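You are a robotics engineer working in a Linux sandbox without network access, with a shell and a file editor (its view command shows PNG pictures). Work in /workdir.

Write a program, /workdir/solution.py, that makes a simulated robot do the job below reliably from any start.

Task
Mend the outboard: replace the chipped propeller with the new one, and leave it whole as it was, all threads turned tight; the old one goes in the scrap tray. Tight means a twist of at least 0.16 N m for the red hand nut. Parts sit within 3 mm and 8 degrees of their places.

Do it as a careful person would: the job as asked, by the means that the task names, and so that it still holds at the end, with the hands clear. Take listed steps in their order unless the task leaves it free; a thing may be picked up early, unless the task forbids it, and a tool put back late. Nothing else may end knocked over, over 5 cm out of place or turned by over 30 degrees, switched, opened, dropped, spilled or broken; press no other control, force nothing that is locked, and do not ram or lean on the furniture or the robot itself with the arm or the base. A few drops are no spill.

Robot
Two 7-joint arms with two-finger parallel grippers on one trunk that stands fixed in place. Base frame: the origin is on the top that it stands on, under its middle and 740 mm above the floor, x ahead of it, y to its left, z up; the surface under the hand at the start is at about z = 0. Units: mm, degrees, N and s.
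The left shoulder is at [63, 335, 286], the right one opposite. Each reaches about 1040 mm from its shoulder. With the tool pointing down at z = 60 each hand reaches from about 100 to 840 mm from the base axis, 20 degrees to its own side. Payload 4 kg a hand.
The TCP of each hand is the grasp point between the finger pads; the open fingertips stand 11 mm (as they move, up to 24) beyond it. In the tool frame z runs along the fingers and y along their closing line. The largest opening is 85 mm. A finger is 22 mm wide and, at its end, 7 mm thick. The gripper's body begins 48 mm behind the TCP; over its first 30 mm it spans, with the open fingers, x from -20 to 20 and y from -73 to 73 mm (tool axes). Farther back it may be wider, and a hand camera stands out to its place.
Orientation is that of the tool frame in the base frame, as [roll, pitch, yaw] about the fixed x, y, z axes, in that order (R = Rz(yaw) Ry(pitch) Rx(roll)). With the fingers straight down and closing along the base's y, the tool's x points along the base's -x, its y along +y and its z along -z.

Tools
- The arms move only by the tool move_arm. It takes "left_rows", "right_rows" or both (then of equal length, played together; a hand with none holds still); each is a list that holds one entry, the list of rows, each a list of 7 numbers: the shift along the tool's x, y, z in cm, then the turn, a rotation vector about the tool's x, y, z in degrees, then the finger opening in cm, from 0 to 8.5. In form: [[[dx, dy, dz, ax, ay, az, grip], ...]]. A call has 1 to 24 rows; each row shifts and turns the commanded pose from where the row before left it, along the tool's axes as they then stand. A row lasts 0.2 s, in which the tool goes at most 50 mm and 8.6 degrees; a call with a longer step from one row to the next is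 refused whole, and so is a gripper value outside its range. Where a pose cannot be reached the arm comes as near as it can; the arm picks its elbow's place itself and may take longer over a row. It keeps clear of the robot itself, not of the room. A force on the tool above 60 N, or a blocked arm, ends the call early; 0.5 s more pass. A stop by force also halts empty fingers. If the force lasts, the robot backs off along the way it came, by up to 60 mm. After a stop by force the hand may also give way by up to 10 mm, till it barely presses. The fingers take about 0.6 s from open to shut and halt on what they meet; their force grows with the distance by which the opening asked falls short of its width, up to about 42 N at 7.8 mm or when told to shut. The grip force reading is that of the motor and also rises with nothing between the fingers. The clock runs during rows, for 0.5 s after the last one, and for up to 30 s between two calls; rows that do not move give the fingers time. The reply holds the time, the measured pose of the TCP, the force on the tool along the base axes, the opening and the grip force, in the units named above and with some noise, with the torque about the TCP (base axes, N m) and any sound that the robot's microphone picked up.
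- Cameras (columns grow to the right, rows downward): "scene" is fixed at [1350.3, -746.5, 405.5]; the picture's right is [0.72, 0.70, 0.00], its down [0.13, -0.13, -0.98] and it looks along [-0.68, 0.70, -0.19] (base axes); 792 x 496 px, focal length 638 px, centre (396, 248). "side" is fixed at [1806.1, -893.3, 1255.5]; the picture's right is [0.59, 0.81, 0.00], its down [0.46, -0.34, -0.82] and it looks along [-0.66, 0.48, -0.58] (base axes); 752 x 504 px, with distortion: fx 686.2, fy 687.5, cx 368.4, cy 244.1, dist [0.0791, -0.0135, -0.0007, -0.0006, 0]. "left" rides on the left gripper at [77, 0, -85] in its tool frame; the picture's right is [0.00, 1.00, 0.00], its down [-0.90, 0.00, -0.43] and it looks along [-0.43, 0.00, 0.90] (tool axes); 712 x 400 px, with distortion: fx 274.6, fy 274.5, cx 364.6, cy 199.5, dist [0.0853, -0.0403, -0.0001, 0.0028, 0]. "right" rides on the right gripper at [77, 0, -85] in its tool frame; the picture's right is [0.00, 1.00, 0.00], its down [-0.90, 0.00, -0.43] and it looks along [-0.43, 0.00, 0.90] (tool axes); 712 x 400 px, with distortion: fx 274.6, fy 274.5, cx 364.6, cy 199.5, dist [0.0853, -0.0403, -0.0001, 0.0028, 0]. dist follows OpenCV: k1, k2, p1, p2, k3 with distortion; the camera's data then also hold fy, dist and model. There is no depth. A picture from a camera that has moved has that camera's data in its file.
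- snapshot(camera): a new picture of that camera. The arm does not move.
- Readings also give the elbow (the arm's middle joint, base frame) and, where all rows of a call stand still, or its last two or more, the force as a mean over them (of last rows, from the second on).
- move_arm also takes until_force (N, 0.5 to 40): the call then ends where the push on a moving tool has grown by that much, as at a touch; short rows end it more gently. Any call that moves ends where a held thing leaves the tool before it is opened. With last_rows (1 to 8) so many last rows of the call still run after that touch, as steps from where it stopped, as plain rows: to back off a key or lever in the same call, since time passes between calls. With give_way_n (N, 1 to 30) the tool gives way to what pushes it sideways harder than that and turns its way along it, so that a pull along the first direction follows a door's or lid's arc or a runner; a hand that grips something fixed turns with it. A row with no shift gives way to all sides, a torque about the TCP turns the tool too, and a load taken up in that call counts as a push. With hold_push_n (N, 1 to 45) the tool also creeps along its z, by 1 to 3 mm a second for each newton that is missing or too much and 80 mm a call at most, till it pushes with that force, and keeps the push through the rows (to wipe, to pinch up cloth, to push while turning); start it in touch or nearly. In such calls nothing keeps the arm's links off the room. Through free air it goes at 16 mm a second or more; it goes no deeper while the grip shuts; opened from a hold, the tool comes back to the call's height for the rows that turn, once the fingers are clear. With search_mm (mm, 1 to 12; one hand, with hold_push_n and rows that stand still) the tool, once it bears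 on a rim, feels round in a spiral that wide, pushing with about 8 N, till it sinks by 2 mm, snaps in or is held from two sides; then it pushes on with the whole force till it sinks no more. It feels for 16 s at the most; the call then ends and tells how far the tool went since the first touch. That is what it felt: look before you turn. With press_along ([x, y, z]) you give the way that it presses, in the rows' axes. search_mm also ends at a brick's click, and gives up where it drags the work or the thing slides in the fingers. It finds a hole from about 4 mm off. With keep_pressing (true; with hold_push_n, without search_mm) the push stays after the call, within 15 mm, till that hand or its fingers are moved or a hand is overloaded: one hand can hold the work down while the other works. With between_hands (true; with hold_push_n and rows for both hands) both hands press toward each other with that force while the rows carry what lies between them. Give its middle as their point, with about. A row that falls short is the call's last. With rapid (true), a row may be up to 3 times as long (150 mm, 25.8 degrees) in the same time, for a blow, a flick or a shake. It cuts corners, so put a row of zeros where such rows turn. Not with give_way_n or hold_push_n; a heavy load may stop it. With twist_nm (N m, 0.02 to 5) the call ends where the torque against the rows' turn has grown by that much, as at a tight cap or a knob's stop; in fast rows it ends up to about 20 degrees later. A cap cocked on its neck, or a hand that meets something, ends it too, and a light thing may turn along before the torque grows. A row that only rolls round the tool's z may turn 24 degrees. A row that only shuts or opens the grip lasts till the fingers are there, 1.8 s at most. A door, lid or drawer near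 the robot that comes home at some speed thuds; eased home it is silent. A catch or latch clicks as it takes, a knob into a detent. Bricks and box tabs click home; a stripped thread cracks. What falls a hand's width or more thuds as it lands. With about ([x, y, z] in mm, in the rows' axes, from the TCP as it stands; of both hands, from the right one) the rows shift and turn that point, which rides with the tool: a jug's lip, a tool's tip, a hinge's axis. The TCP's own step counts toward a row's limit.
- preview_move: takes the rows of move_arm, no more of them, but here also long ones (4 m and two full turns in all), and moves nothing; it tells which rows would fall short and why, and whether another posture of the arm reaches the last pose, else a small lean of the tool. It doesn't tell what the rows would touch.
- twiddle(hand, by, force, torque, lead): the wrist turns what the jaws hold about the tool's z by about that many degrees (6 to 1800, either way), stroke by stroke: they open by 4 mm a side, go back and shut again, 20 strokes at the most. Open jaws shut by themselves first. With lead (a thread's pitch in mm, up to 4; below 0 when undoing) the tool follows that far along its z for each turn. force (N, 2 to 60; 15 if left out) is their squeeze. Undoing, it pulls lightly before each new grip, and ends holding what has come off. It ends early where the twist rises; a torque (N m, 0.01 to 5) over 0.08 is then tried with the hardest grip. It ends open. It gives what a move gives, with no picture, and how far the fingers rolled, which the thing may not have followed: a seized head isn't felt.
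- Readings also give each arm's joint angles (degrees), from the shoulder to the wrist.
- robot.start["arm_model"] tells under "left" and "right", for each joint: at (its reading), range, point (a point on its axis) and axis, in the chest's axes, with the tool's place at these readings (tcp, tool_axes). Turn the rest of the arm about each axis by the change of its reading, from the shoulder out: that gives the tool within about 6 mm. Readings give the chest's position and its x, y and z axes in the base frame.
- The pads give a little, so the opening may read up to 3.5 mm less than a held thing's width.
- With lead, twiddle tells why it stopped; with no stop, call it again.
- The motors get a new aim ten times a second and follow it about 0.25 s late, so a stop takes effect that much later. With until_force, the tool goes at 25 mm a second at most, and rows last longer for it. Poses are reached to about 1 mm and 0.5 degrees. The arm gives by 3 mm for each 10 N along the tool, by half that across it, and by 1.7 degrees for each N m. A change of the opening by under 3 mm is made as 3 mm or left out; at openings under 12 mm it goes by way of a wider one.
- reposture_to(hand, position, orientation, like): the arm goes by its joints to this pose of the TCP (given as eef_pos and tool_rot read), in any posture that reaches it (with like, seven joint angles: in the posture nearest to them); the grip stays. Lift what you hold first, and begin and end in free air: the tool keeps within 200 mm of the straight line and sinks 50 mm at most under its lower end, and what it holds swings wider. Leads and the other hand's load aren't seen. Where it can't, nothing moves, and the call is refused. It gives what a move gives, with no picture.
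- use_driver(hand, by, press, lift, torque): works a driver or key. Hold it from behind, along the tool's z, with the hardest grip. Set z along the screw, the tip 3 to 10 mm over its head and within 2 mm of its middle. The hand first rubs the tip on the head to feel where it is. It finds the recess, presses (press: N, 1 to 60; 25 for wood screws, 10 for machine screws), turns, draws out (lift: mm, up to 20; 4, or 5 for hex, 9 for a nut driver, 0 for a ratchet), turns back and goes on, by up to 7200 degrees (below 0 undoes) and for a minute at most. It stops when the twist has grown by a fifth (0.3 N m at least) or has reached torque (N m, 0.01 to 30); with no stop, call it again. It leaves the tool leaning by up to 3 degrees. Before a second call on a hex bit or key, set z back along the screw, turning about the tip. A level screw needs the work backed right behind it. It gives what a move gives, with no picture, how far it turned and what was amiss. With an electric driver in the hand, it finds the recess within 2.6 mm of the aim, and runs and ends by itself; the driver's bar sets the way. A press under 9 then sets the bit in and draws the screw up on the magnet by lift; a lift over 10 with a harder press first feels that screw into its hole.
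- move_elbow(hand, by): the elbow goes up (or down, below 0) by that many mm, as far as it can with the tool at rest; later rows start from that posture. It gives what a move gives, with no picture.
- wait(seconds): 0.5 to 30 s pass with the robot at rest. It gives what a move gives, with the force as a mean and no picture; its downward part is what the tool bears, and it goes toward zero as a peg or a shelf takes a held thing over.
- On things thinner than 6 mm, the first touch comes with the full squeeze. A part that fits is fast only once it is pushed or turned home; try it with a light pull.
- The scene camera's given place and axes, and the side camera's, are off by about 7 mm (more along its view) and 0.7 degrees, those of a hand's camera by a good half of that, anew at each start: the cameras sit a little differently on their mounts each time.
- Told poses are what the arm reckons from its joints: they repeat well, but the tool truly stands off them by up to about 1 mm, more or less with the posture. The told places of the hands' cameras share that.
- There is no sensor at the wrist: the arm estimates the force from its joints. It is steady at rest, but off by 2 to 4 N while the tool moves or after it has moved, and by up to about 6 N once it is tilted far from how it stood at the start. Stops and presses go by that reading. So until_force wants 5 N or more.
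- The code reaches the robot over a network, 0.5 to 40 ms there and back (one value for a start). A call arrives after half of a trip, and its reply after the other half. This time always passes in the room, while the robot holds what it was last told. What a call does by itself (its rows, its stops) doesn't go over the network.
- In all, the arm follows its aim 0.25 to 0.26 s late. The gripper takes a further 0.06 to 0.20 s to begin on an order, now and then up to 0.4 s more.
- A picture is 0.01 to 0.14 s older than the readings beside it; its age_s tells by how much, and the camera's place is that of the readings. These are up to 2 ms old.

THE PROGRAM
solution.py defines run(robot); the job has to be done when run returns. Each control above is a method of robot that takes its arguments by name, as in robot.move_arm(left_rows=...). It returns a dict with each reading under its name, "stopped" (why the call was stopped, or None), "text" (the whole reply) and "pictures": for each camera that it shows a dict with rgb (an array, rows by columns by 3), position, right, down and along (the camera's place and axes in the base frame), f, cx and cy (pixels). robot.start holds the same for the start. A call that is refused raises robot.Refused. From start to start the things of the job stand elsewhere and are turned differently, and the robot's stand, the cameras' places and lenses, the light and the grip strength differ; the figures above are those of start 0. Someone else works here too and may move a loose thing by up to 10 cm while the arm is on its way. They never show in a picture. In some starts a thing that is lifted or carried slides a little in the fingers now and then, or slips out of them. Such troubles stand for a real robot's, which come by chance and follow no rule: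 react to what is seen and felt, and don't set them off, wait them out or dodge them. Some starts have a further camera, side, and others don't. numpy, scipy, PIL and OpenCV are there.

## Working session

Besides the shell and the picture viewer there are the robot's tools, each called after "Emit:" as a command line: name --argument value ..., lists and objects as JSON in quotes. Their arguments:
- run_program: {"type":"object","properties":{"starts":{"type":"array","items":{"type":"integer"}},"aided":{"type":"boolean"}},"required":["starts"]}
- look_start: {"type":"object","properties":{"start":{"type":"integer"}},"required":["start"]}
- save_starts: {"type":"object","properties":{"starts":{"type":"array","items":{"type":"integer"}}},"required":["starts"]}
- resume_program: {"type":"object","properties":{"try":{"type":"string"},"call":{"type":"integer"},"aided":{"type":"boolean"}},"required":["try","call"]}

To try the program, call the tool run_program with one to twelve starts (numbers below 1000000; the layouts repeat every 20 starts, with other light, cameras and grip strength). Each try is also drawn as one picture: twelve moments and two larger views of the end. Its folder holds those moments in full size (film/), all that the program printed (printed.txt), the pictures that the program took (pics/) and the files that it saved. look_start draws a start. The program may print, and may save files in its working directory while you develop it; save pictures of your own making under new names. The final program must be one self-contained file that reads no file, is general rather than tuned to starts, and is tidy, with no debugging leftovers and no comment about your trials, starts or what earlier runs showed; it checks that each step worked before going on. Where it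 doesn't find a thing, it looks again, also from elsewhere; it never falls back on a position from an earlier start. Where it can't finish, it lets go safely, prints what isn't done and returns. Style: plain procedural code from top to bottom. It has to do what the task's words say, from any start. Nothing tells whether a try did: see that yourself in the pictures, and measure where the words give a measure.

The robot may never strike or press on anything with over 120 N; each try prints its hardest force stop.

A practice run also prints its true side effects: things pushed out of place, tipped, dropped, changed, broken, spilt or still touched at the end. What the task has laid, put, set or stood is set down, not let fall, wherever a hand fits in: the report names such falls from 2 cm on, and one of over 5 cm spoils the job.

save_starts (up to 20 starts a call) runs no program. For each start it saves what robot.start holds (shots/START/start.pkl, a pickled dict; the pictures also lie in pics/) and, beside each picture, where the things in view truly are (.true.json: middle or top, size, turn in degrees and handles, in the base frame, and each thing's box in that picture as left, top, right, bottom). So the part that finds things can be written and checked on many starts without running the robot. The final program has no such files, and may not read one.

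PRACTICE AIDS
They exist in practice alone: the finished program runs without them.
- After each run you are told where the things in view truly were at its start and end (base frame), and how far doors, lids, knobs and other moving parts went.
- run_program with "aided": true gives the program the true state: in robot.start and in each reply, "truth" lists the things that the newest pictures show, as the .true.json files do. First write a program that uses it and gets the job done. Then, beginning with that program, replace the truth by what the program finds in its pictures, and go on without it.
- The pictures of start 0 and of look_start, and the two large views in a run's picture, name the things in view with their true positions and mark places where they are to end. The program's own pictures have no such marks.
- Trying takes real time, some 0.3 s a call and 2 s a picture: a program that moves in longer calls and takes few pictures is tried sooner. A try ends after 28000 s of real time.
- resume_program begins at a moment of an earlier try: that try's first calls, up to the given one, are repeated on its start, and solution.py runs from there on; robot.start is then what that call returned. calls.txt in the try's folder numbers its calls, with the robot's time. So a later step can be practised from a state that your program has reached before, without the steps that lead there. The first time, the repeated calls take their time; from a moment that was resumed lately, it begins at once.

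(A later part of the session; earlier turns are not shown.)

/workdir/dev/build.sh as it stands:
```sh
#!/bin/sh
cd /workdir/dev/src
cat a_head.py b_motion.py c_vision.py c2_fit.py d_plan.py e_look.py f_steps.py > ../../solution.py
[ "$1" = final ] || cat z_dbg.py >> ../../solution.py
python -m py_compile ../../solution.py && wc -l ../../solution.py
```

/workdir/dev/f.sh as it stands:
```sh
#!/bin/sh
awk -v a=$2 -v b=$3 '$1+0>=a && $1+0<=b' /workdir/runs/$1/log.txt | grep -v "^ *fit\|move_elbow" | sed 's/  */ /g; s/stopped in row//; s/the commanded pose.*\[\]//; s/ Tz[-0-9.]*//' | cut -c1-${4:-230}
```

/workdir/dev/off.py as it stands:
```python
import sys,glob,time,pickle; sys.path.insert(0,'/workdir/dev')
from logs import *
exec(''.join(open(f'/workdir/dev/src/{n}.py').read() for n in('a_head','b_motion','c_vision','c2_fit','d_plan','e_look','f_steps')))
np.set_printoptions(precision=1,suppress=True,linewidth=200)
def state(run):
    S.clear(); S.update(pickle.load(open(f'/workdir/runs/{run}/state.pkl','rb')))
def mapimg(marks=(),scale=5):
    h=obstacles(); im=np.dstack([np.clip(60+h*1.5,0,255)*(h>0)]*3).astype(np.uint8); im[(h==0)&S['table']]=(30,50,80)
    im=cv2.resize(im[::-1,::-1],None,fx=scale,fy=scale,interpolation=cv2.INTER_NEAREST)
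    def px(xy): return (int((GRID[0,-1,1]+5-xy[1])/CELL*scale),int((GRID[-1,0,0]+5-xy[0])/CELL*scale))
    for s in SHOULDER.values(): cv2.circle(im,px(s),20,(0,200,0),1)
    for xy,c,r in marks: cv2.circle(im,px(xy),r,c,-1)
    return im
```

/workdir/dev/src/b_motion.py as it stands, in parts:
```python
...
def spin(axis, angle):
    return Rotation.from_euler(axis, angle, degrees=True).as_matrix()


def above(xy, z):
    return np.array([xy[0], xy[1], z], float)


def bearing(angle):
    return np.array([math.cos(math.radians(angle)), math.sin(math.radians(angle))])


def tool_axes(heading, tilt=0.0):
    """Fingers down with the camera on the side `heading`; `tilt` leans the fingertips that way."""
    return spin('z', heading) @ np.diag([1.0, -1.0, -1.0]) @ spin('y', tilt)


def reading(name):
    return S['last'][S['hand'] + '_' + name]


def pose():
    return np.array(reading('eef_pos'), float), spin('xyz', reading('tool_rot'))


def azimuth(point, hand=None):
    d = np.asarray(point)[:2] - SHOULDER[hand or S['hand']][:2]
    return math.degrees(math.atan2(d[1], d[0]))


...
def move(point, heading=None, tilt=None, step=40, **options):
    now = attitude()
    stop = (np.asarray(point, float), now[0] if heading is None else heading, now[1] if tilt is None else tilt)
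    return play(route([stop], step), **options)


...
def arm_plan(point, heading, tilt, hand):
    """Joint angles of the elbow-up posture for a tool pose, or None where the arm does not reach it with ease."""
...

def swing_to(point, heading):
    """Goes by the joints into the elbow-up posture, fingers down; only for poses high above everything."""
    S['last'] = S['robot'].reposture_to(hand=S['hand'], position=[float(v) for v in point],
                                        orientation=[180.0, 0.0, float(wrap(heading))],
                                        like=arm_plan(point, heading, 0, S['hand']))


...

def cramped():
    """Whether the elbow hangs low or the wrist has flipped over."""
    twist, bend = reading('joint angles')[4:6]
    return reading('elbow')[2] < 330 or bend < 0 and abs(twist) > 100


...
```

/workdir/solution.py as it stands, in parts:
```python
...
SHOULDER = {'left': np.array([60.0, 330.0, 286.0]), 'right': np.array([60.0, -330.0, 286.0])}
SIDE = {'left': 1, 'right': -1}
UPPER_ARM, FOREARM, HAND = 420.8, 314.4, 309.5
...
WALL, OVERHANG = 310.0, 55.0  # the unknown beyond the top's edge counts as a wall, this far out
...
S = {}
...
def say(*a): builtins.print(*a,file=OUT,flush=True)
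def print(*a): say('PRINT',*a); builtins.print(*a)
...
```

```bash
cd /workdir && sh dev/f.sh 042_start366 60 180 260 | tail -42; tail -3 runs/042_start366/printed.txt; echo; python dev/rec.py 042
```

```text
 103.1 < travel([429.1, -169.6, 136.6] 84.68 40) = EXC Lost | r [466.6,-148.9,198.0] [68,40] F[-0.3,1.0,0.9] gap85.1 j[-46,36,-65,121,-7,20,67] T[524.0,-78.0,27.0] y-154.0 t108
 103.1 < park(cap) = EXC Lost | r [466.6,-148.9,198.0] [68,40] F[-0.3,1.0,0.9] gap85.1 j[-46,36,-65,121,-7,20,67] T[524.0,-78.0,27.0] y-154.0 t108
 103.1 < set_aside(cap) = EXC Lost | r [466.6,-148.9,198.0] [68,40] F[-0.3,1.0,0.9] gap85.1 j[-46,36,-65,121,-7,20,67] T[524.0,-78.0,27.0] y-154.0 t108
 103.1 > recover(cap)
 105.4 > find(cap [466.6, -148.9, 198.0])
 111.1 < travel([466.6, -148.9, 260.0] 114.01) = None | r [466.4,-148.7,260.2] [114,0] F[-0.4,0.1,-1.2] gap85.1 j[10,22,-21,89,8,70,82] 
 114.7 < travel([466.6, -148.9, 260.0] 24.01) = None | r [466.0,-148.9,259.8] [24,0] F[-0.7,0.7,-0.4] gap85.1 j[22,21,-2,90,1,69,-1] 
 118.3 < travel([466.6, -148.9, 260.0] -65.99) = None | r [466.8,-149.0,259.7] [-66,0] F[-1.5,1.2,0.2] gap85.1 j[35,21,16,90,-6,70,-84] 
 126.6 < travel([404.4, -76.3, 104.6] -61.35) = None | r [403.9,-76.2,104.7] [-61,0] F[-1.0,1.6,0.4] gap85.1 j[45,31,13,107,-10,43,-88] 
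 130.4 < travel([464.4, -136.3, 144.6] 28.65) = None | r [464.1,-135.8,144.8] [29,0] F[-1.1,1.0,-0.6] gap85.1 j[18,30,-11,100,7,51,-3] 
 134.3 < travel([464.4, -136.3, 104.6] 118.65) = None | r [464.0,-136.4,104.5] [119,0] F[-1.3,1.0,0.1] gap85.1 j[4,38,-33,102,26,48,70] 
 134.3 < fit_pose((pic pic pic) cap [524.4, -76.3, 24.6]) = {at=[523.9, -77.2, 26.1] up=[0.9, -0.1, -0.3] match=0.40} | T[524.0,-77.0,27.0] y-147.0 t108
 134.3 < examine(cap [524.4, -76.3, 24.6]) = True | T[524.0,-77.0,27.0] y-147.0 t108
 134.3 < find(cap [466.6, -148.9, 198.0]) = None | r [464.0,-136.4,104.5] [119,0] F[-1.3,1.0,0.1] gap85.1 j[4,38,-33,102,26,48,70] T[524.0,-77.0,27.0] y-147.0 t108
 134.3 < recover(cap) = None | r [464.0,-136.4,104.5] [119,0] F[-1.3,1.0,0.1] gap85.1 j[4,38,-33,102,26,48,70] T[524.0,-77.0,27.0] y-147.0 t108
 134.3 > set_aside(cap)
 134.3 < choose_grip(cap {at=[523.9, -77.2, 24.6] up=[0.9, -0.1, -0.3] match=0.40 yaw=0.00 fresh=True} room 0.00 ()) = (right 1.88 50 51.80 50.00) | T[524.0,-77.0,27.0] y-147.0 t108
 144.5 < travel([470.2, -79.0, 72.8] 1.88 50) = None | r [470.4,-79.3,72.9] [2,50] F[-0.7,1.7,0.3] gap52.5 j[41,46,-18,134,-58,-60,10] 
 144.5 < still_there(cap 14) = True | T[524.0,-77.0,27.0] y-147.0 t108
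 147.3 < still_there(cap 7) = True | T[524.0,-77.0,27.0] y-147.0 t108
 150.4 < approach(cap 1.88 50 51.80) = True | r [511.5,-79.0,37.3] [2,50] F[-1.7,2.5,0.3] gap52.5 j[37,53,-15,129,-50,-60,10] T[524.0,-77.0,27.0] y-147.0 t108
 152.0 < shut_on(cap) = None | r [511.4,-78.9,38.2] [2,50] F[-1.4,2.6,0.1] gap27.2 j[37,53,-15,129,-51,-60,10] T[522.0,-77.0,27.0] y-141.0 t109
 153.9 < parking_spot(cap 50.00) = ([430.0, -160.0] 114.68) | T[480.0,-77.0,70.0] y-141.0 t109
 156.3 < swing_to([418.0, -110.4, 420.0] 31.52) = EXC Refused it found no way there; nothing moved | r [470.6,-79.9,380.0] [2,50] F[-0.9,2.6,-0.6] gap27.2 j[35,2,-20,112,-123,-48,93] T[481.0,-78.0,369.0] y-142.0 t109
 156.3 < unwind() = None | r [470.6,-79.9,380.0] [2,50] F[-0.9,2.6,-0.6] gap27.2 j[35,2,-20,112,-123,-48,93] T[481.0,-78.0,369.0] y-142.0 t109
 162.2 call69 move_arm {} STOP: ['right hand out of reach, approached as far as the arm can: row 13 (row 13: joint 7 at its end (1 is at the shoulder); short by 5.0 mm and 2.0 degrees)'] r [448.0,-144.7,207.8] [80,50] F[1.1,1.2,0.8] gap27.2 j[159,-116,18,122,-
 164.5 < swing_to([439.0, -149.0, 420.0] 25.52) = EXC Refused it found no way there; nothing moved | r [447.4,-145.2,380.1] [80,50] F[1.0,1.1,-0.4] gap27.2 j[150,-87,26,105,-111,-99,172] T[449.0,-134.0,370.0] y-64.0 t109
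 164.5 < unwind() = None | r [447.4,-145.2,380.1] [80,50] F[1.0,1.1,-0.4] gap27.2 j[150,-87,26,105,-111,-99,172] T[449.0,-134.0,370.0] y-64.0 t109
 166.0 call72 move_arm {} STOP: ['right hand out of reach, approached as far as the arm can: row 4 (row 4: joint 6, 7 at its end (1 is at the shoulder); short by 31.0 mm and 5.0 degrees)'] r [443.6,-150.4,322.8] [88,50] F[0.5,0.8,1.3] gap27.2 j[162,-100,11,107
 167.5 < swing_to([440.4, -152.0, 420.0] 25.08) = EXC Refused it found no way there; nothing moved | r [443.6,-150.3,379.2] [88,50] F[0.7,0.1,-0.6] gap27.2 j[160,-92,14,101,-109,-114,175] T[444.0,-139.0,369.0] y-55.0 t109
 167.5 < unwind() = None | r [443.6,-150.3,379.2] [88,50] F[0.7,0.1,-0.6] gap27.2 j[160,-92,14,101,-109,-114,175] T[444.0,-139.0,369.0] y-55.0 t109
 168.7 call75 move_arm {} STOP: ['right hand out of reach, approached as far as the arm can: row 3 (row 3: joint 6, 7 at its end (1 is at the shoulder); short by 35.0 mm and 4.0 degrees)'] r [441.1,-150.7,361.8] [89,50] F[0.6,0.7,0.5] gap27.2 j[163,-95,11,102,
 169.4 < travel([434.7, -170.2, 135.3] 114.68 50.00) = EXC Stuck the hand did not get through to [ 435. -170. 135.] | r [441.3,-150.7,392.6] [89,50] F[1.0,0.0,0.4] gap27.2 j[162,-90,11,98,-109,-117,175] T[441.0,-139.0,382.0] y-53.0 t109
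 169.4 < park(cap 50.00) = EXC Stuck the hand did not get through to [ 435. -170. 135.] | r [441.3,-150.7,392.6] [89,50] F[1.0,0.0,0.4] gap27.2 j[162,-90,11,98,-109,-117,175] T[441.0,-139.0,382.0] y-53.0 t109
 169.4 < set_aside(cap) = EXC Stuck the hand did not get through to [ 435. -170. 135.] | r [441.3,-150.7,392.6] [89,50] F[1.0,0.0,0.4] gap27.2 j[162,-90,11,98,-109,-117,175] T[441.0,-139.0,382.0] y-53.0 t109
 169.4 < parking_spot(cap 50) = ([430.0, -160.0] 114.68) | T[441.0,-139.0,382.0] y-53.0 t109
 170.2 < swing_to([440.1, -151.3, 420.0] 25.18) = EXC Refused it found no way there; nothing moved | r [441.3,-150.7,392.2] [89,50] F[1.0,0.0,0.6] gap27.2 j[162,-90,11,98,-109,-117,175] T[441.0,-139.0,382.0] y-53.0 t109
 170.2 < unwind() = None | r [441.3,-150.7,392.2] [89,50] F[1.0,0.0,0.6] gap27.2 j[162,-90,11,98,-109,-117,175] T[441.0,-139.0,382.0] y-53.0 t109
 171.7 call78 move_arm {} STOP: ['right hand out of reach, approached as far as the arm can: row 2 (row 2: joint 6, 7 at its end (1 is at the shoulder); short by 9.0 mm and 1.0 degrees)', 'heard: thud'] r [439.2,-151.1,383.1] [90,50] F[1.0,0.1,0.6] gap85.1 j[1
 171.7 DROP cap r [439.2,-151.1,383.1] [90,50] F[1.0,0.1,0.6] gap85.1 j[162,-92,11,99,-109,-117,176] dshaft 180
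 171.7 < travel([434.7, -170.2, 135.3] 114.68 50) = EXC Lost | r [439.2,-151.1,383.1] [90,50] F[1.0,0.1,0.6] gap85.1 j[162,-92,11,99,-109,-117,176] T[282.0,-503.0,22.0] y-3.0 t52
 171.7 < park(cap) = EXC Lost | r [439.2,-151.1,383.1] [90,50] F[1.0,0.1,0.6] gap85.1 j[162,-92,11,99,-109,-117,176] T[282.0,-503.0,22.0] y-3.0 t52
Stopped: the hand did not get through to [ 435. -170.  135.]
Not done: take off the cone cap; take off the hand nut; take off the anode ring; take off the spacer; scrap the chipped propeller; put on the new propeller; put on the spacer; put on the anode ring; align the new propeller; screw on the hand nut; press on the cone cap
The hand could not be taken clear: 

042_start366 FAIL [t0 m.51] 
    103.1 drop cap d154: [t108 m.40] grip(cap r 50>50) travelStuck 
   !! PRINT Stopped: the hand did not get through to [ 435. -170.  135.] 
    171.7 drop cap d180: 
   !! PRINT The hand could not be taken clear: 
042_start374 OK [t0 m.51] 
    580.3 drop cap d227: no.00 [t108 m.36] grip(cap l 50>-45) [t0 m.58]
042_start379 FAIL [t0 m.43] 
     84.1 drop cap d68: no.02 no.00 no.00 no.03 no.00 no.07 [t0 m.20 ERR1920] ROOM HIDDEN 
    545.9 drop old d251: [t13 m.41] grip(old l 0>-15) [t0 m.39] ROOM HIDDEN 
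   !! PRINT Stopped: no hand gets at the cone cap
```

View /workdir/runs/042_start366/film.png

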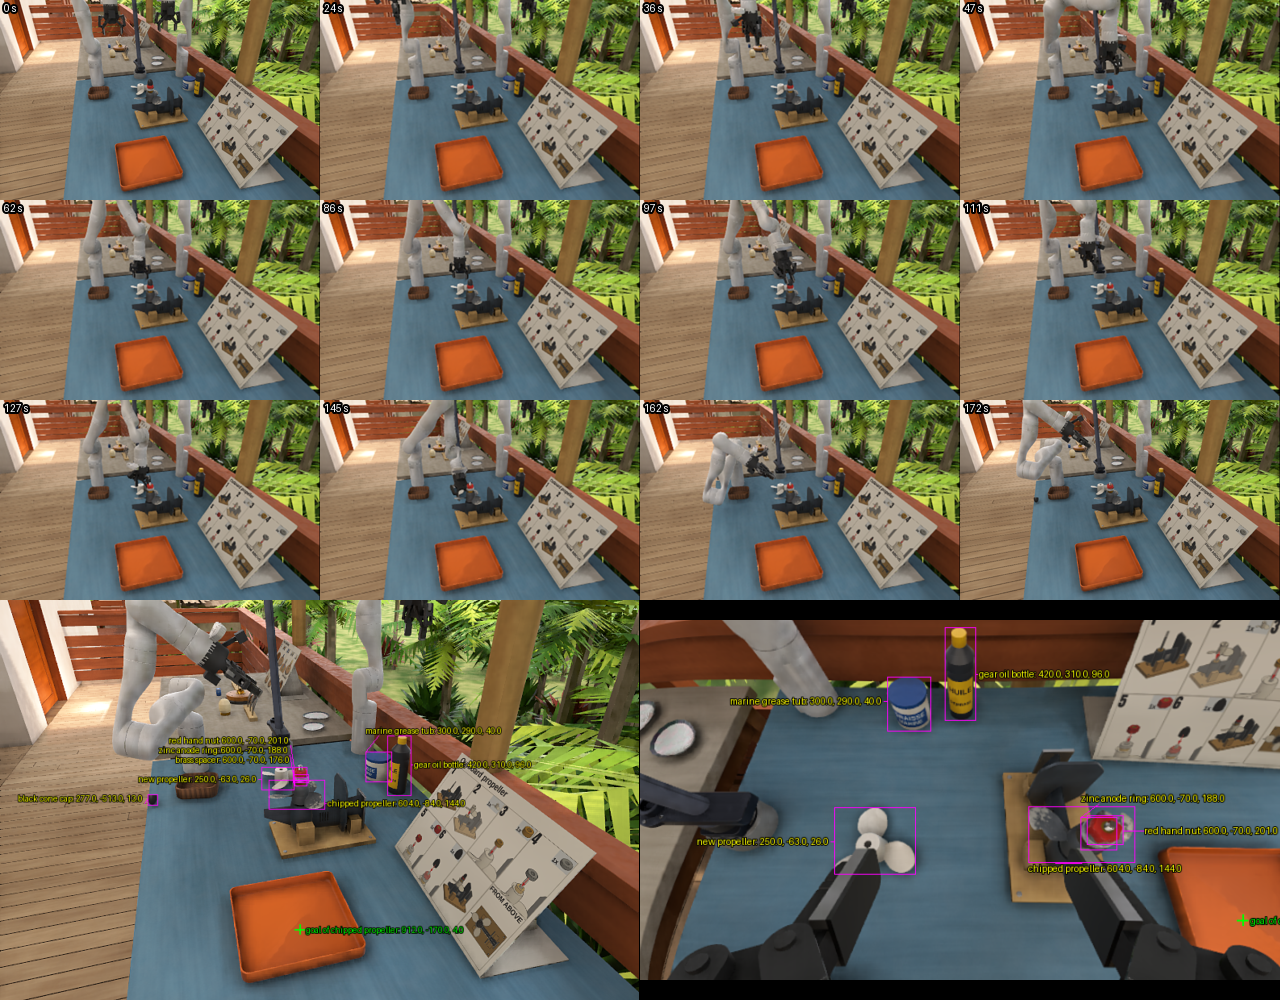

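```bash
cd /workdir && sed -n 60,72p runs/042_start366/calls.txt | cut -c1-200; cat dev/src/x8.py; grep -h "swing_to.*Refused" runs/0[34]*/log.txt | cut -c1-220 | head; echo; grep -h -B1 "< swing_to" runs/03[137]*/log.txt runs/041*/log.txt | grep -o "j\[.*\]  *[T]*" | awk -F, '$6<12' | head -30
```

```text
60 147.4 s snapshot
61 148.2 s move_arm
62 148.9 s move_arm
63 149.7 s move_arm
64 150.4 s move_arm
65 152.0 s move_arm
66 152.8 s move_arm
67 153.9 s move_arm
68 156.3 s move_arm
69 162.2 s move_arm
70 163.0 s move_arm
71 164.5 s move_arm
72 166.0 s move_arm

def _run(robot):
    S.clear()
    S.update(robot=robot, last=robot.start, hand='right', held=None, heard=[], places={},
             grip={hand: 85.0 for hand in SIDE}, mount={hand: np.zeros(6) for hand in SIDE},
             heights=np.full(GRID.shape[:2], TALLEST))
    for S['hand'] in SIDE:
        swing_to(*rest_pose())
    for x,z in ((420,450),(480,420)):
      for S['hand'] in SIDE:
        side=SIDE[S['hand']]
        for sw in (0,-50*side):
            swing_to(above(SHOULDER[S['hand']][:2] + 420 * bearing(sw), 420), sw)
            r=move(np.array([x, 300*side, z]), 90*side, 0); say('a',r,state())
            r=move(np.array([x, 150*side, z]), 90*side, -90); say('b',r,state(),reading('elbow'))
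            r=move(np.array([x, 35*side, z])); say('c',r,state(),reading('elbow'))
            r=move(np.array([x, 150*side, z])); say('d',r,state())
            r=move(np.array([x, 300*side, z]), 90*side, 0); say('e',r,state())
        swing_to(*rest_pose())
 358.9     < swing_to([423.2, -119.1, 420.0] 30.14) = EXC Refused it found no way there; nothing moved | r [588.8,-22.2,288.4] [55,2] F[1.5,-1.6,0.9] Tz0.19 gap32.8 j[12,70,-112,44,-90,-118,176] T[588.0,-22.0,272.0] y69.
 156.3     < swing_to([418.0, -110.4, 420.0] 31.52) = EXC Refused it found no way there; nothing moved | r [470.6,-79.9,380.0] [2,50] F[-0.9,2.6,-0.6] Tz-0.33 gap27.2 j[35,2,-20,112,-123,-48,93] T[481.0,-78.0,369.0] y-14
 164.5     < swing_to([439.0, -149.0, 420.0] 25.52) = EXC Refused it found no way there; nothing moved | r [447.4,-145.2,380.1] [80,50] F[1.0,1.1,-0.4] Tz-0.09 gap27.2 j[150,-87,26,105,-111,-99,172] T[449.0,-134.0,370.0]
 167.5     < swing_to([440.4, -152.0, 420.0] 25.08) = EXC Refused it found no way there; nothing moved | r [443.6,-150.3,379.2] [88,50] F[0.7,0.1,-0.6] Tz0.0 gap27.2 j[160,-92,14,101,-109,-114,175] T[444.0,-139.0,369.0] 
 170.2    < swing_to([440.1, -151.3, 420.0] 25.18) = EXC Refused it found no way there; nothing moved | r [441.3,-150.7,392.2] [89,50] F[1.0,0.0,0.6] Tz-0.11 gap27.2 j[162,-90,11,98,-109,-117,175] T[441.0,-139.0,382.0] y

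j[12,70,-112,44,-90,-118,176] T[588.0,-22.0,272.0] 
j[12,70,-112,44,-90,-118,176] T[588.0,-22.0,272.0] 
j[70,66,113,69,107,-118,-175] 
j[58,65,113,70,108,-118,-175] 
```

```bash
cd /workdir && python - <<'E'
p='dev/src/b_motion.py'; s=open(p).read()
a=s.index("def swing_to("); b=s.index("def cramped(")
s=s[:a]+'''def tool_pose(angles):
    """Roughly where the tool is at these joint angles, and its axes."""
    point, axes = SHOULDER[S['hand']], np.eye(3)
    rolls = SIDE[S['hand']] * np.multiply(angles[::2], (-1, 1, 1, 1))
    for roll, bend, length in zip(rolls, angles[1::2], (UPPER_ARM, FOREARM, HAND)):
        axes = axes @ spin('z', roll) @ spin('y', bend)
        point = point + length * axes[:, 2]
    return point, axes @ spin('z', rolls[3] + 180)


def reposture(point, axes, angles):
    S['last'] = S['robot'].reposture_to(hand=S['hand'], position=point.tolist(), like=np.array(angles).tolist(),
                                        orientation=Rotation.from_matrix(axes).as_euler('xyz', degrees=True).tolist())


def swing_to(point, heading):
    """Goes by the joints into the elbow-up posture, fingers down; only for poses high above everything."""
    goal = arm_plan(point, heading, 0, S['hand'])
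    try:
        reposture(point, tool_axes(heading), goal)
    except S['robot'].Refused:
        for angles in np.linspace(reading('joint angles'), goal, 4)[1:3]:
            if tool_pose(angles)[0][2] > WALL + 50:
                reposture(*tool_pose(angles), angles)
        reposture(point, tool_axes(heading), goal)


def unwind():
    """Takes the hand up high and the arm back into its plain posture."""
    swing = azimuth(pose()[0])
    move(above(pose()[0], max(pose()[0][2], 380)))
    with contextlib.suppress(S['robot'].Refused):
        swing_to(above(SHOULDER[S['hand']][:2] + 420 * bearing(swing), 420), swing)


'''+s[b:]
open(p,'w').write(s)
E
cat > dev/t38.py <<'E'
exec(open('/workdir/dev/off.py').read())
for h,j,p in (('right',[35,2,-20,112,-123,-48,93],'470.6,-79.9,380.0 2,50'),('right',[162,-90,11,98,-109,-117,175],'441.3,-150.7,392.6 89,50'),('left',[97,43,106,114,-41,82,-23],'330.3,149.5,235.4 45,0'),('left',[18,89,-126,100,35,98,50],'99.3,39.3,286.8 -190,50'),('right',[12,70,-112,44,-90,-118,176],'588.8,-22.2,288.4 55,2')):
    S['hand']=h; q,ax=tool_pose(j); print(q,round(math.degrees(math.atan2(ax[0,1],-ax[1,1]))),round(math.degrees(math.atan2(ax[2,0],-ax[2,2]))),'|',p)
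    sw=azimuth(q); g=arm_plan(above(SHOULDER[h][:2]+420*bearing(sw),420),sw,0,h)
    print('    ',[tool_pose(a)[0].round().tolist() for a in np.linspace(j,g,4)])
E
python dev/t38.py
cat > dev/src/x10.py <<'E'

def _run(robot):
    S.clear()
    S.update(robot=robot, last=robot.start, hand='right', held=None, heard=[], places={}, grip={'right':0.0,'left':85.0})
    say(state()); unwind(); say(state())
E
sh dev/build.sh; cat dev/src/x10.py >> solution.py
```

```text
[471.3 -81.  378.6] 1 50 | 470.6,-79.9,380.0 2,50
     [[471.0, -81.0, 379.0], [508.0, 142.0, 558.0], [421.0, 153.0, 497.0], [419.0, -112.0, 420.0]]
[ 441.1 -152.7  393. ] 89 50 | 441.3,-150.7,392.6 89,50
     [[441.0, -153.0, 393.0], [366.0, -322.0, 982.0], [161.0, 80.0, 904.0], [441.0, -153.0, 420.0]]
[320.  158.8 244.8] 44 1 | 330.3,149.5,235.4 45,0
     [[320.0, 159.0, 245.0], [335.0, 147.0, 242.0], [374.0, 121.0, 298.0], [411.0, 99.0, 420.0]]
[ 92.6  20.6 277.4] 170 50 | 99.3,39.3,286.8 -190,50
     [[93.0, 21.0, 277.0], [39.0, 6.0, 213.0], [63.0, -46.0, 242.0], [104.0, -88.0, 420.0]]
[584.7  -2.5 274.8] 56 1 | 588.8,-22.2,288.4 55,2
     [[585.0, -2.0, 275.0], [752.0, 204.0, 584.0], [509.0, 324.0, 574.0], [416.0, -108.0, 420.0]]
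1578 ../../solution.py
```

Emit:
resume_program --try "042_start366" --call 68 --aided true

```text
start 366: the program ran to its end; ended at 157 s after 3 calls; force stops 0; side effects: prop cone is still touched; picture: runs/043_start366/film.png
truly, at the start (base frame, mm): new propeller middle [250.0, -63.0, 26.0], turned -46.0 degrees; brass spacer middle [600.0, -70.0, 176.0], turned 0.0 degrees; zinc anode ring middle [600.0, -70.0, 188.0], turned 0.0 degrees; red hand nut middle [600.0, -70.0, 201.0], turned 0.0 degrees; black cone cap middle [600.0, -70.0, 225.0], turned 0.0 degrees; chipped propeller middle [604.0, -84.0, 144.0], turned 0.0 degrees; scrap tray top [912.0, -170.0, 4.0], turned -1.0 degrees; gear oil bottle middle [420.0, 310.0, 96.0], turned 0.0 degrees; peg basket middle [240.0, -330.0, 20.0], turned -9.0 degrees; marine grease tub middle [300.0, 290.0, 40.0], turned 0.0 degrees
truly, at the end (base frame, mm): new propeller middle [250.0, -63.0, 26.0], turned -46.0 degrees; brass spacer middle [600.0, -70.0, 176.0], turned 0.0 degrees; zinc anode ring middle [600.0, -70.0, 188.0], turned 0.0 degrees; red hand nut middle [600.0, -70.0, 201.0], turned 0.0 degrees; black cone cap middle [481.0, -78.0, 369.0], turned -142.0 degrees; chipped propeller middle [604.0, -84.0, 144.0], turned 0.0 degrees; scrap tray top [912.0, -170.0, 4.0], turned -1.0 degrees; gear oil bottle middle [420.0, 310.0, 96.0], turned 0.0 degrees; marine grease tub middle [300.0, 290.0, 40.0], turned 0.0 degrees
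```

```bash
cd /workdir && cat runs/043_start366/log.txt | cut -c1-300; tail -5 runs/043_start366/calls.txt | cut -c1-200
```

```text
r [470.4,-79.8,380.0] [2,50] F[-0.9,2.6,-0.6] Tz-0.33 gap27.2 j[35,2,-20,112,-123,-48,93]
 157.1  < swing_to([418.6, -111.4, 420.0] 31.37) = EXC Refused it found no way there; nothing moved | r [470.3,-80.1,379.8] [2,50] F[-1.1,2.7,-0.6] Tz-0.34 gap27.2 j[35,2,-20,112,-123,-47,93] 
 157.1 < unwind() = None | r [470.3,-80.1,379.8] [2,50] F[-1.1,2.7,-0.6] Tz-0.34 gap27.2 j[35,2,-20,112,-123,-47,93] 
r [470.3,-80.1,379.8] [2,50] F[-1.1,2.7,-0.6] Tz-0.34 gap27.2 j[35,2,-20,112,-123,-47,93]
65 152.0 s move_arm
66 152.8 s move_arm
67 153.9 s move_arm
68 156.3 s move_arm
69 157.1 s move_arm
```

```bash
cd /workdir && cat > dev/src/x10.py <<'E'

def _run(robot):
    S.clear()
    S.update(robot=robot, last=robot.start, hand='right', held=None, heard=[], places={}, grip={'right':0.0,'left':85.0})
    say(state())
    j=np.array(reading('joint angles'))
    g=np.array(arm_plan(np.array([418.6,-111.4,420]),31,0,'right'))
    for s in (0,0.05,0.1,0.2,0.3,0.4,0.5,0.6,0.7,0.8,0.9,1):
        a=j+s*(g-j)
        try: reposture(*tool_pose(a),a); say(s,a.round(),state())
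        except robot.Refused as e: say(s,a.round(),tool_pose(a)[0].round(),'REF',e)
E
sh dev/build.sh; cat dev/src/x10.py >> solution.py
```

```text
1578 ../../solution.py
```

Emit:
resume_program --try "042_start366" --call 68 --aided true

```text
start 366: the program ran to its end; ended at 173 s after 12 calls; force stops 0; side effects: prop cone is still touched; picture: runs/044_start366/film.png
truly, at the start (base frame, mm): new propeller middle [250.0, -63.0, 26.0], turned -46.0 degrees; brass spacer middle [600.0, -70.0, 176.0], turned 0.0 degrees; zinc anode ring middle [600.0, -70.0, 188.0], turned 0.0 degrees; red hand nut middle [600.0, -70.0, 201.0], turned 0.0 degrees; black cone cap middle [600.0, -70.0, 225.0], turned 0.0 degrees; chipped propeller middle [604.0, -84.0, 144.0], turned 0.0 degrees; scrap tray top [912.0, -170.0, 4.0], turned -1.0 degrees; gear oil bottle middle [420.0, 310.0, 96.0], turned 0.0 degrees; peg basket middle [240.0, -330.0, 20.0], turned -9.0 degrees; marine grease tub middle [300.0, 290.0, 40.0], turned 0.0 degrees
truly, at the end (base frame, mm): new propeller middle [250.0, -63.0, 26.0], turned -46.0 degrees; brass spacer middle [600.0, -70.0, 176.0], turned 0.0 degrees; zinc anode ring middle [600.0, -70.0, 188.0], turned 0.0 degrees; red hand nut middle [600.0, -70.0, 201.0], turned 0.0 degrees; black cone cap middle [417.0, -112.0, 404.0], turned -135.0 degrees; chipped propeller middle [604.0, -84.0, 144.0], turned 0.0 degrees; scrap tray top [912.0, -170.0, 4.0], turned -1.0 degrees; gear oil bottle middle [420.0, 310.0, 96.0], turned 0.0 degrees; marine grease tub middle [300.0, 290.0, 40.0], turned 0.0 degrees
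```

```bash
cd /workdir && cat runs/044_start366/log.txt | cut -c1-300
```

```text
r [470.4,-79.8,380.0] [2,50] F[-0.9,2.6,-0.6] Tz-0.33 gap27.2 j[35,2,-20,112,-123,-48,93]
0 [  35.    2.  -20.  112. -123.  -48.   93.] r [473.4,-77.5,380.1] [2,50] F[-0.6,1.8,-0.4] Tz-0.24 gap27.2 j[35,3,-20,111,-123,-48,93]
0.05 [  34.    3.  -19.  109. -117.  -40.   89.] r [499.7,-38.4,412.0] [6,55] F[0.1,2.0,-1.0] Tz-0.38 gap27.2 j[34,3,-20,109,-116,-40,89]
0.1 [  34.    3.  -18.  107. -111.  -33.   84.] r [517.1,-0.3,445.8] [11,61] F[0.1,1.9,0.1] Tz-0.38 gap27.2 j[34,4,-19,107,-110,-33,84]
0.2 [ 34.   5. -16. 103. -98. -19.  75.] r [529.7,70.4,506.7] [25,69] F[1.6,1.3,-0.2] Tz-0.23 gap27.2 j[32,5,-18,103,-97,-18,74]
0.3 [ 34.   6. -14.  99. -86.  -4.  65.] r [516.9,128.1,549.5] [38,75] F[2.2,1.6,-0.5] Tz-0.15 gap27.2 j[31,7,-17,98,-88,-5,68]
0.4 [ 33.   7. -12.  94. -74.  10.  56.] r [488.6,168.2,566.9] [50,75] F[2.3,1.4,-1.2] Tz-0.09 gap27.2 j[32,8,-13,94,-73,10,56]
0.5 [ 33.   9. -10.  90. -61.  25.  47.] r [457.0,185.5,556.8] [59,70] F[1.7,1.3,0.9] Tz-0.03 gap27.2 j[32,9,-11,90,-63,25,48]
0.6 [ 33.  10.  -8.  86. -49.  39.  37.] r [431.2,174.9,525.3] [63,60] F[1.7,1.2,0.0] Tz0.09 gap27.2 j[33,10,-7,86,-50,40,38]
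0.7 [ 32.  11.  -6.  81. -37.  53.  28.] r [417.8,137.5,482.6] [61,46] F[0.9,2.1,0.7] Tz-0.04 gap27.2 j[34,11,-4,81,-37,54,28]
0.8 [ 32.  12.  -4.  77. -25.  68.  18.] r [415.1,72.1,442.7] [54,29] F[0.6,0.5,0.8] Tz-0.13 gap27.2 j[34,12,-2,77,-26,68,20]
0.9 [ 32.  14.  -2.  73. -12.  82.   9.] r [418.5,-14.6,419.4] [43,13] F[0.1,0.6,0.0] Tz-0.11 gap27.2 j[32,14,-2,73,-12,82,9]
1 [31. 15.  0. 68.  0. 97. -0.] r [418.4,-112.1,419.9] [31,0] F[-1.5,0.9,0.1] Tz-0.11 gap27.2 j[32,15,2,69,-1,97,0]
```

```bash
cd /workdir && python - <<'E'
p='dev/src/b_motion.py'; s=open(p).read()
a=s.index("def swing_to("); b=s.index("def cramped(")
s=s[:a]+'''def swing_to(point, heading):
    """Goes by the joints into the elbow-up posture, fingers down, in small steps if it cannot be done in one.

    It is only for poses high above everything."""
    goal = arm_plan(point, heading, 0, S['hand'])
    if not reposture(point, tool_axes(heading), goal):
        for angles in np.linspace(reading('joint angles'), goal, 10)[1:]:
            if tool_pose(angles)[0][2] > WALL + 50:
                reposture(*tool_pose(angles), angles)


def unwind():
    """Takes the hand up high and the arm back into its plain posture."""
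    swing = azimuth(pose()[0])
    move(above(pose()[0], max(pose()[0][2], 380)))
    swing_to(above(SHOULDER[S['hand']][:2] + 420 * bearing(swing), 420), swing)


'''+s[b:]
a=s.index("def reposture("); b=s.index("def swing_to(")
s=s[:a]+'''def reposture(point, axes, angles):
    """Goes by the joints to a pose, in the posture nearest to these angles; tells whether there was a way."""
    turn = Rotation.from_matrix(axes).as_euler('xyz', degrees=True).tolist()
    try:
        S['last'] = S['robot'].reposture_to(hand=S['hand'], position=point.tolist(), orientation=turn,
                                            like=[float(angle) for angle in angles])
    except S['robot'].Refused:
        return False
    return True


'''+s[b:]
open(p,'w').write(s)
E
grep -n "swing_to(" dev/src/[a-f]*.py
cat > dev/src/x10.py <<'E'

def _run(robot):
    S.clear()
    S.update(robot=robot, last=robot.start, hand='right', held=None, heard=[], places={}, grip={'right':0.0,'left':85.0})
    say(state()); unwind(); say(state())
E
sh dev/build.sh; cat dev/src/x10.py >> solution.py
```

```text
dev/src/b_motion.py:160:def swing_to(point, heading):
dev/src/b_motion.py:175:    swing_to(above(SHOULDER[S['hand']][:2] + 420 * bearing(swing), 420), swing)
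dev/src/e_look.py:44:        swing_to(*rest_pose())
1582 ../../solution.py
```

Emit:
resume_program --try "042_start366" --call 68 --aided true

```text
start 366: the program ran to its end; ended at 171 s after 11 calls; force stops 0; side effects: prop cone is still touched; picture: runs/045_start366/film.png
truly, at the start (base frame, mm): new propeller middle [250.0, -63.0, 26.0], turned -46.0 degrees; brass spacer middle [600.0, -70.0, 176.0], turned 0.0 degrees; zinc anode ring middle [600.0, -70.0, 188.0], turned 0.0 degrees; red hand nut middle [600.0, -70.0, 201.0], turned 0.0 degrees; black cone cap middle [600.0, -70.0, 225.0], turned 0.0 degrees; chipped propeller middle [604.0, -84.0, 144.0], turned 0.0 degrees; scrap tray top [912.0, -170.0, 4.0], turned -1.0 degrees; gear oil bottle middle [420.0, 310.0, 96.0], turned 0.0 degrees; peg basket middle [240.0, -330.0, 20.0], turned -9.0 degrees; marine grease tub middle [300.0, 290.0, 40.0], turned 0.0 degrees
truly, at the end (base frame, mm): new propeller middle [250.0, -63.0, 26.0], turned -46.0 degrees; brass spacer middle [600.0, -70.0, 176.0], turned 0.0 degrees; zinc anode ring middle [600.0, -70.0, 188.0], turned 0.0 degrees; red hand nut middle [600.0, -70.0, 201.0], turned 0.0 degrees; black cone cap middle [418.0, -111.0, 405.0], turned -131.0 degrees; chipped propeller middle [604.0, -84.0, 144.0], turned 0.0 degrees; scrap tray top [912.0, -170.0, 4.0], turned -1.0 degrees; gear oil bottle middle [420.0, 310.0, 96.0], turned 0.0 degrees; marine grease tub middle [300.0, 290.0, 40.0], turned 0.0 degrees
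```

```bash
cd /workdir && cat runs/045_start366/log.txt | cut -c1-300; sh dev/f.sh 042_start379 75 330 200 | grep -v "< travel" | head -50
```

```text
r [470.4,-79.8,380.0] [2,50] F[-0.9,2.6,-0.6] Tz-0.33 gap27.2 j[35,2,-20,112,-123,-48,93]
 170.9  < swing_to([418.6, -111.4, 420.0] 31.37) = None | r [418.5,-111.3,420.1] [31,0] F[0.3,0.0,-0.4] Tz-0.07 gap26.9 j[32,15,2,68,0,97,0] 
 170.9 < unwind() = None | r [418.5,-111.3,420.1] [31,0] F[0.3,0.0,-0.4] Tz-0.07 gap26.9 j[32,15,2,68,0,97,0] 
r [418.5,-111.3,420.1] [31,0] F[0.3,0.0,-0.4] Tz-0.07 gap26.9 j[32,15,2,68,0,97,0]
 78.1 < reach_shaft(cap -15.00 0.00) = None | l [329.7,250.0,235.8] [-15,0] F[1.5,0.4,-0.5] gap52.4 j[-20,3,-38,118,3,59,-4] T[330.0,250.0,225.0] y-90.0 t0
 79.2 < shut_on(cap) = None | l [330.7,249.8,236.1] [-15,0] F[0.8,-0.7,0.5] gap26.8 j[-20,4,-38,118,2,60,-4] T[330.0,250.0,225.0] y-90.0 t0
 80.7 call38 move_arm {'hold_push_n': 25, 'press_along': [-0.006981260297961552, 0.0017452858334771914, -0.9999741076557991]} STOP: ['heard: pop'] l [330.3,250.2,259.0] [-15,0] F[1.5,0.1,-2.1] gap26.8
 80.7 < pull_cap() = None | l [330.3,250.2,259.0] [-15,0] F[1.5,0.1,-2.1] gap26.8 j[-21,1,-38,115,1,64,-2] T[330.0,250.0,248.0] y-90.0 t0
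 81.4 < take_off(cap 0.00) = None | l [330.2,249.8,263.0] [-15,0] F[0.2,-1.0,-1.7] gap26.8 j[-21,1,-37,114,0,65,-1] T[330.0,250.0,252.0] y-90.0 t0
 81.4 < parking_spot(cap 0) = ([420.0, 40.0] -8.85) | T[330.0,250.0,252.0] y-90.0 t0
 84.1 call41 move_arm {} STOP: ['heard: thud, thud'] l [369.8,195.1,266.5] [-13,0] F[-0.7,-0.9,-1.3] gap85.1 j[-12,10,-41,106,7,67,-18] T[603.0,-388.0,20.0] y-132.0 t75
 84.1 DROP cap l [369.8,195.1,266.5] [-13,0] F[-0.7,-0.9,-1.3] gap85.1 j[-12,10,-41,106,7,67,-18] dshaft 68
 84.1 < park(cap) = EXC Lost | l [369.8,195.1,266.5] [-13,0] F[-0.7,-0.9,-1.3] gap85.1 j[-12,10,-41,106,7,67,-18] T[603.0,-388.0,20.0] y-132.0 t75
 84.1 < set_aside(cap) = EXC Lost | l [369.8,195.1,266.5] [-13,0] F[-0.7,-0.9,-1.3] gap85.1 j[-12,10,-41,106,7,67,-18] T[603.0,-388.0,20.0] y-132.0 t75
 84.1 > recover(cap)
 85.2 call42 move_arm {} STOP: ['heard: thud, thud, thud'] l [369.8,195.1,266.4] [-13,0] F[-0.8,-0.9,-1.2] gap52.4 j[-12,10,-41,106,7,67,-18] 
 86.3 > find(cap [369.8, 195.1, 266.5])
 122.6 < fit_pose((pic pic pic) cap [773.8, 55.2, 15.0]) = {at=[785.1, 51.2, 20.6] up=[-0.8, 0.4, -0.5] match=0.02} | T[423.0,-1853.0,-725.0] y-109.0 t0
 122.6 < examine(cap [773.8, 55.2, 15.0]) = False | T[423.0,-1853.0,-725.0] y-109.0 t0
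 137.2 < fit_pose((pic pic pic) cap [721.2, -35.5, 12.6]) = {at=[721.2, -35.5, 12.6] up=[0.3, 0.0, 0.9] match=0.00} | T[423.0,-1853.0,-725.0] y-109.0 t0
 137.2 < examine(cap [721.2, -35.5, 12.6]) = False | T[423.0,-1853.0,-725.0] y-109.0 t0
 153.6 < fit_pose((pic pic pic) cap [664.6, -105.7, 12.6]) = {at=[664.0, -105.7, 12.3] up=[0.3, 0.0, 0.9] match=0.00} | T[423.0,-1853.0,-725.0] y-109.0 t0
 153.6 < examine(cap [664.6, -105.7, 12.6]) = False | T[423.0,-1853.0,-725.0] y-109.0 t0
 205.1 < fit_pose((pic pic pic) cap [763.4, 34.7, 15.0]) = {at=[778.5, 36.0, 16.6] up=[-0.2, -0.9, 0.3] match=0.03} | T[423.0,-1853.0,-725.0] y-109.0 t0
 205.1 < examine(cap [763.4, 34.7, 15.0]) = False | T[423.0,-1853.0,-725.0] y-109.0 t0
 281.3 < fit_pose((pic pic pic) cap [217.4, 340.9, 12.6]) = {at=[217.4, 340.9, 12.6] up=[0.3, 0.0, 0.9] match=0.00} | T[423.0,-1853.0,-725.0] y-109.0 t0
 281.3 < examine(cap [217.4, 340.9, 12.6]) = False | T[423.0,-1853.0,-725.0] y-109.0 t0
```

```bash
cd /workdir && sh dev/build.sh && cp -r dev/src dev/bak/src_046
```

```text
1582 ../../solution.py
```

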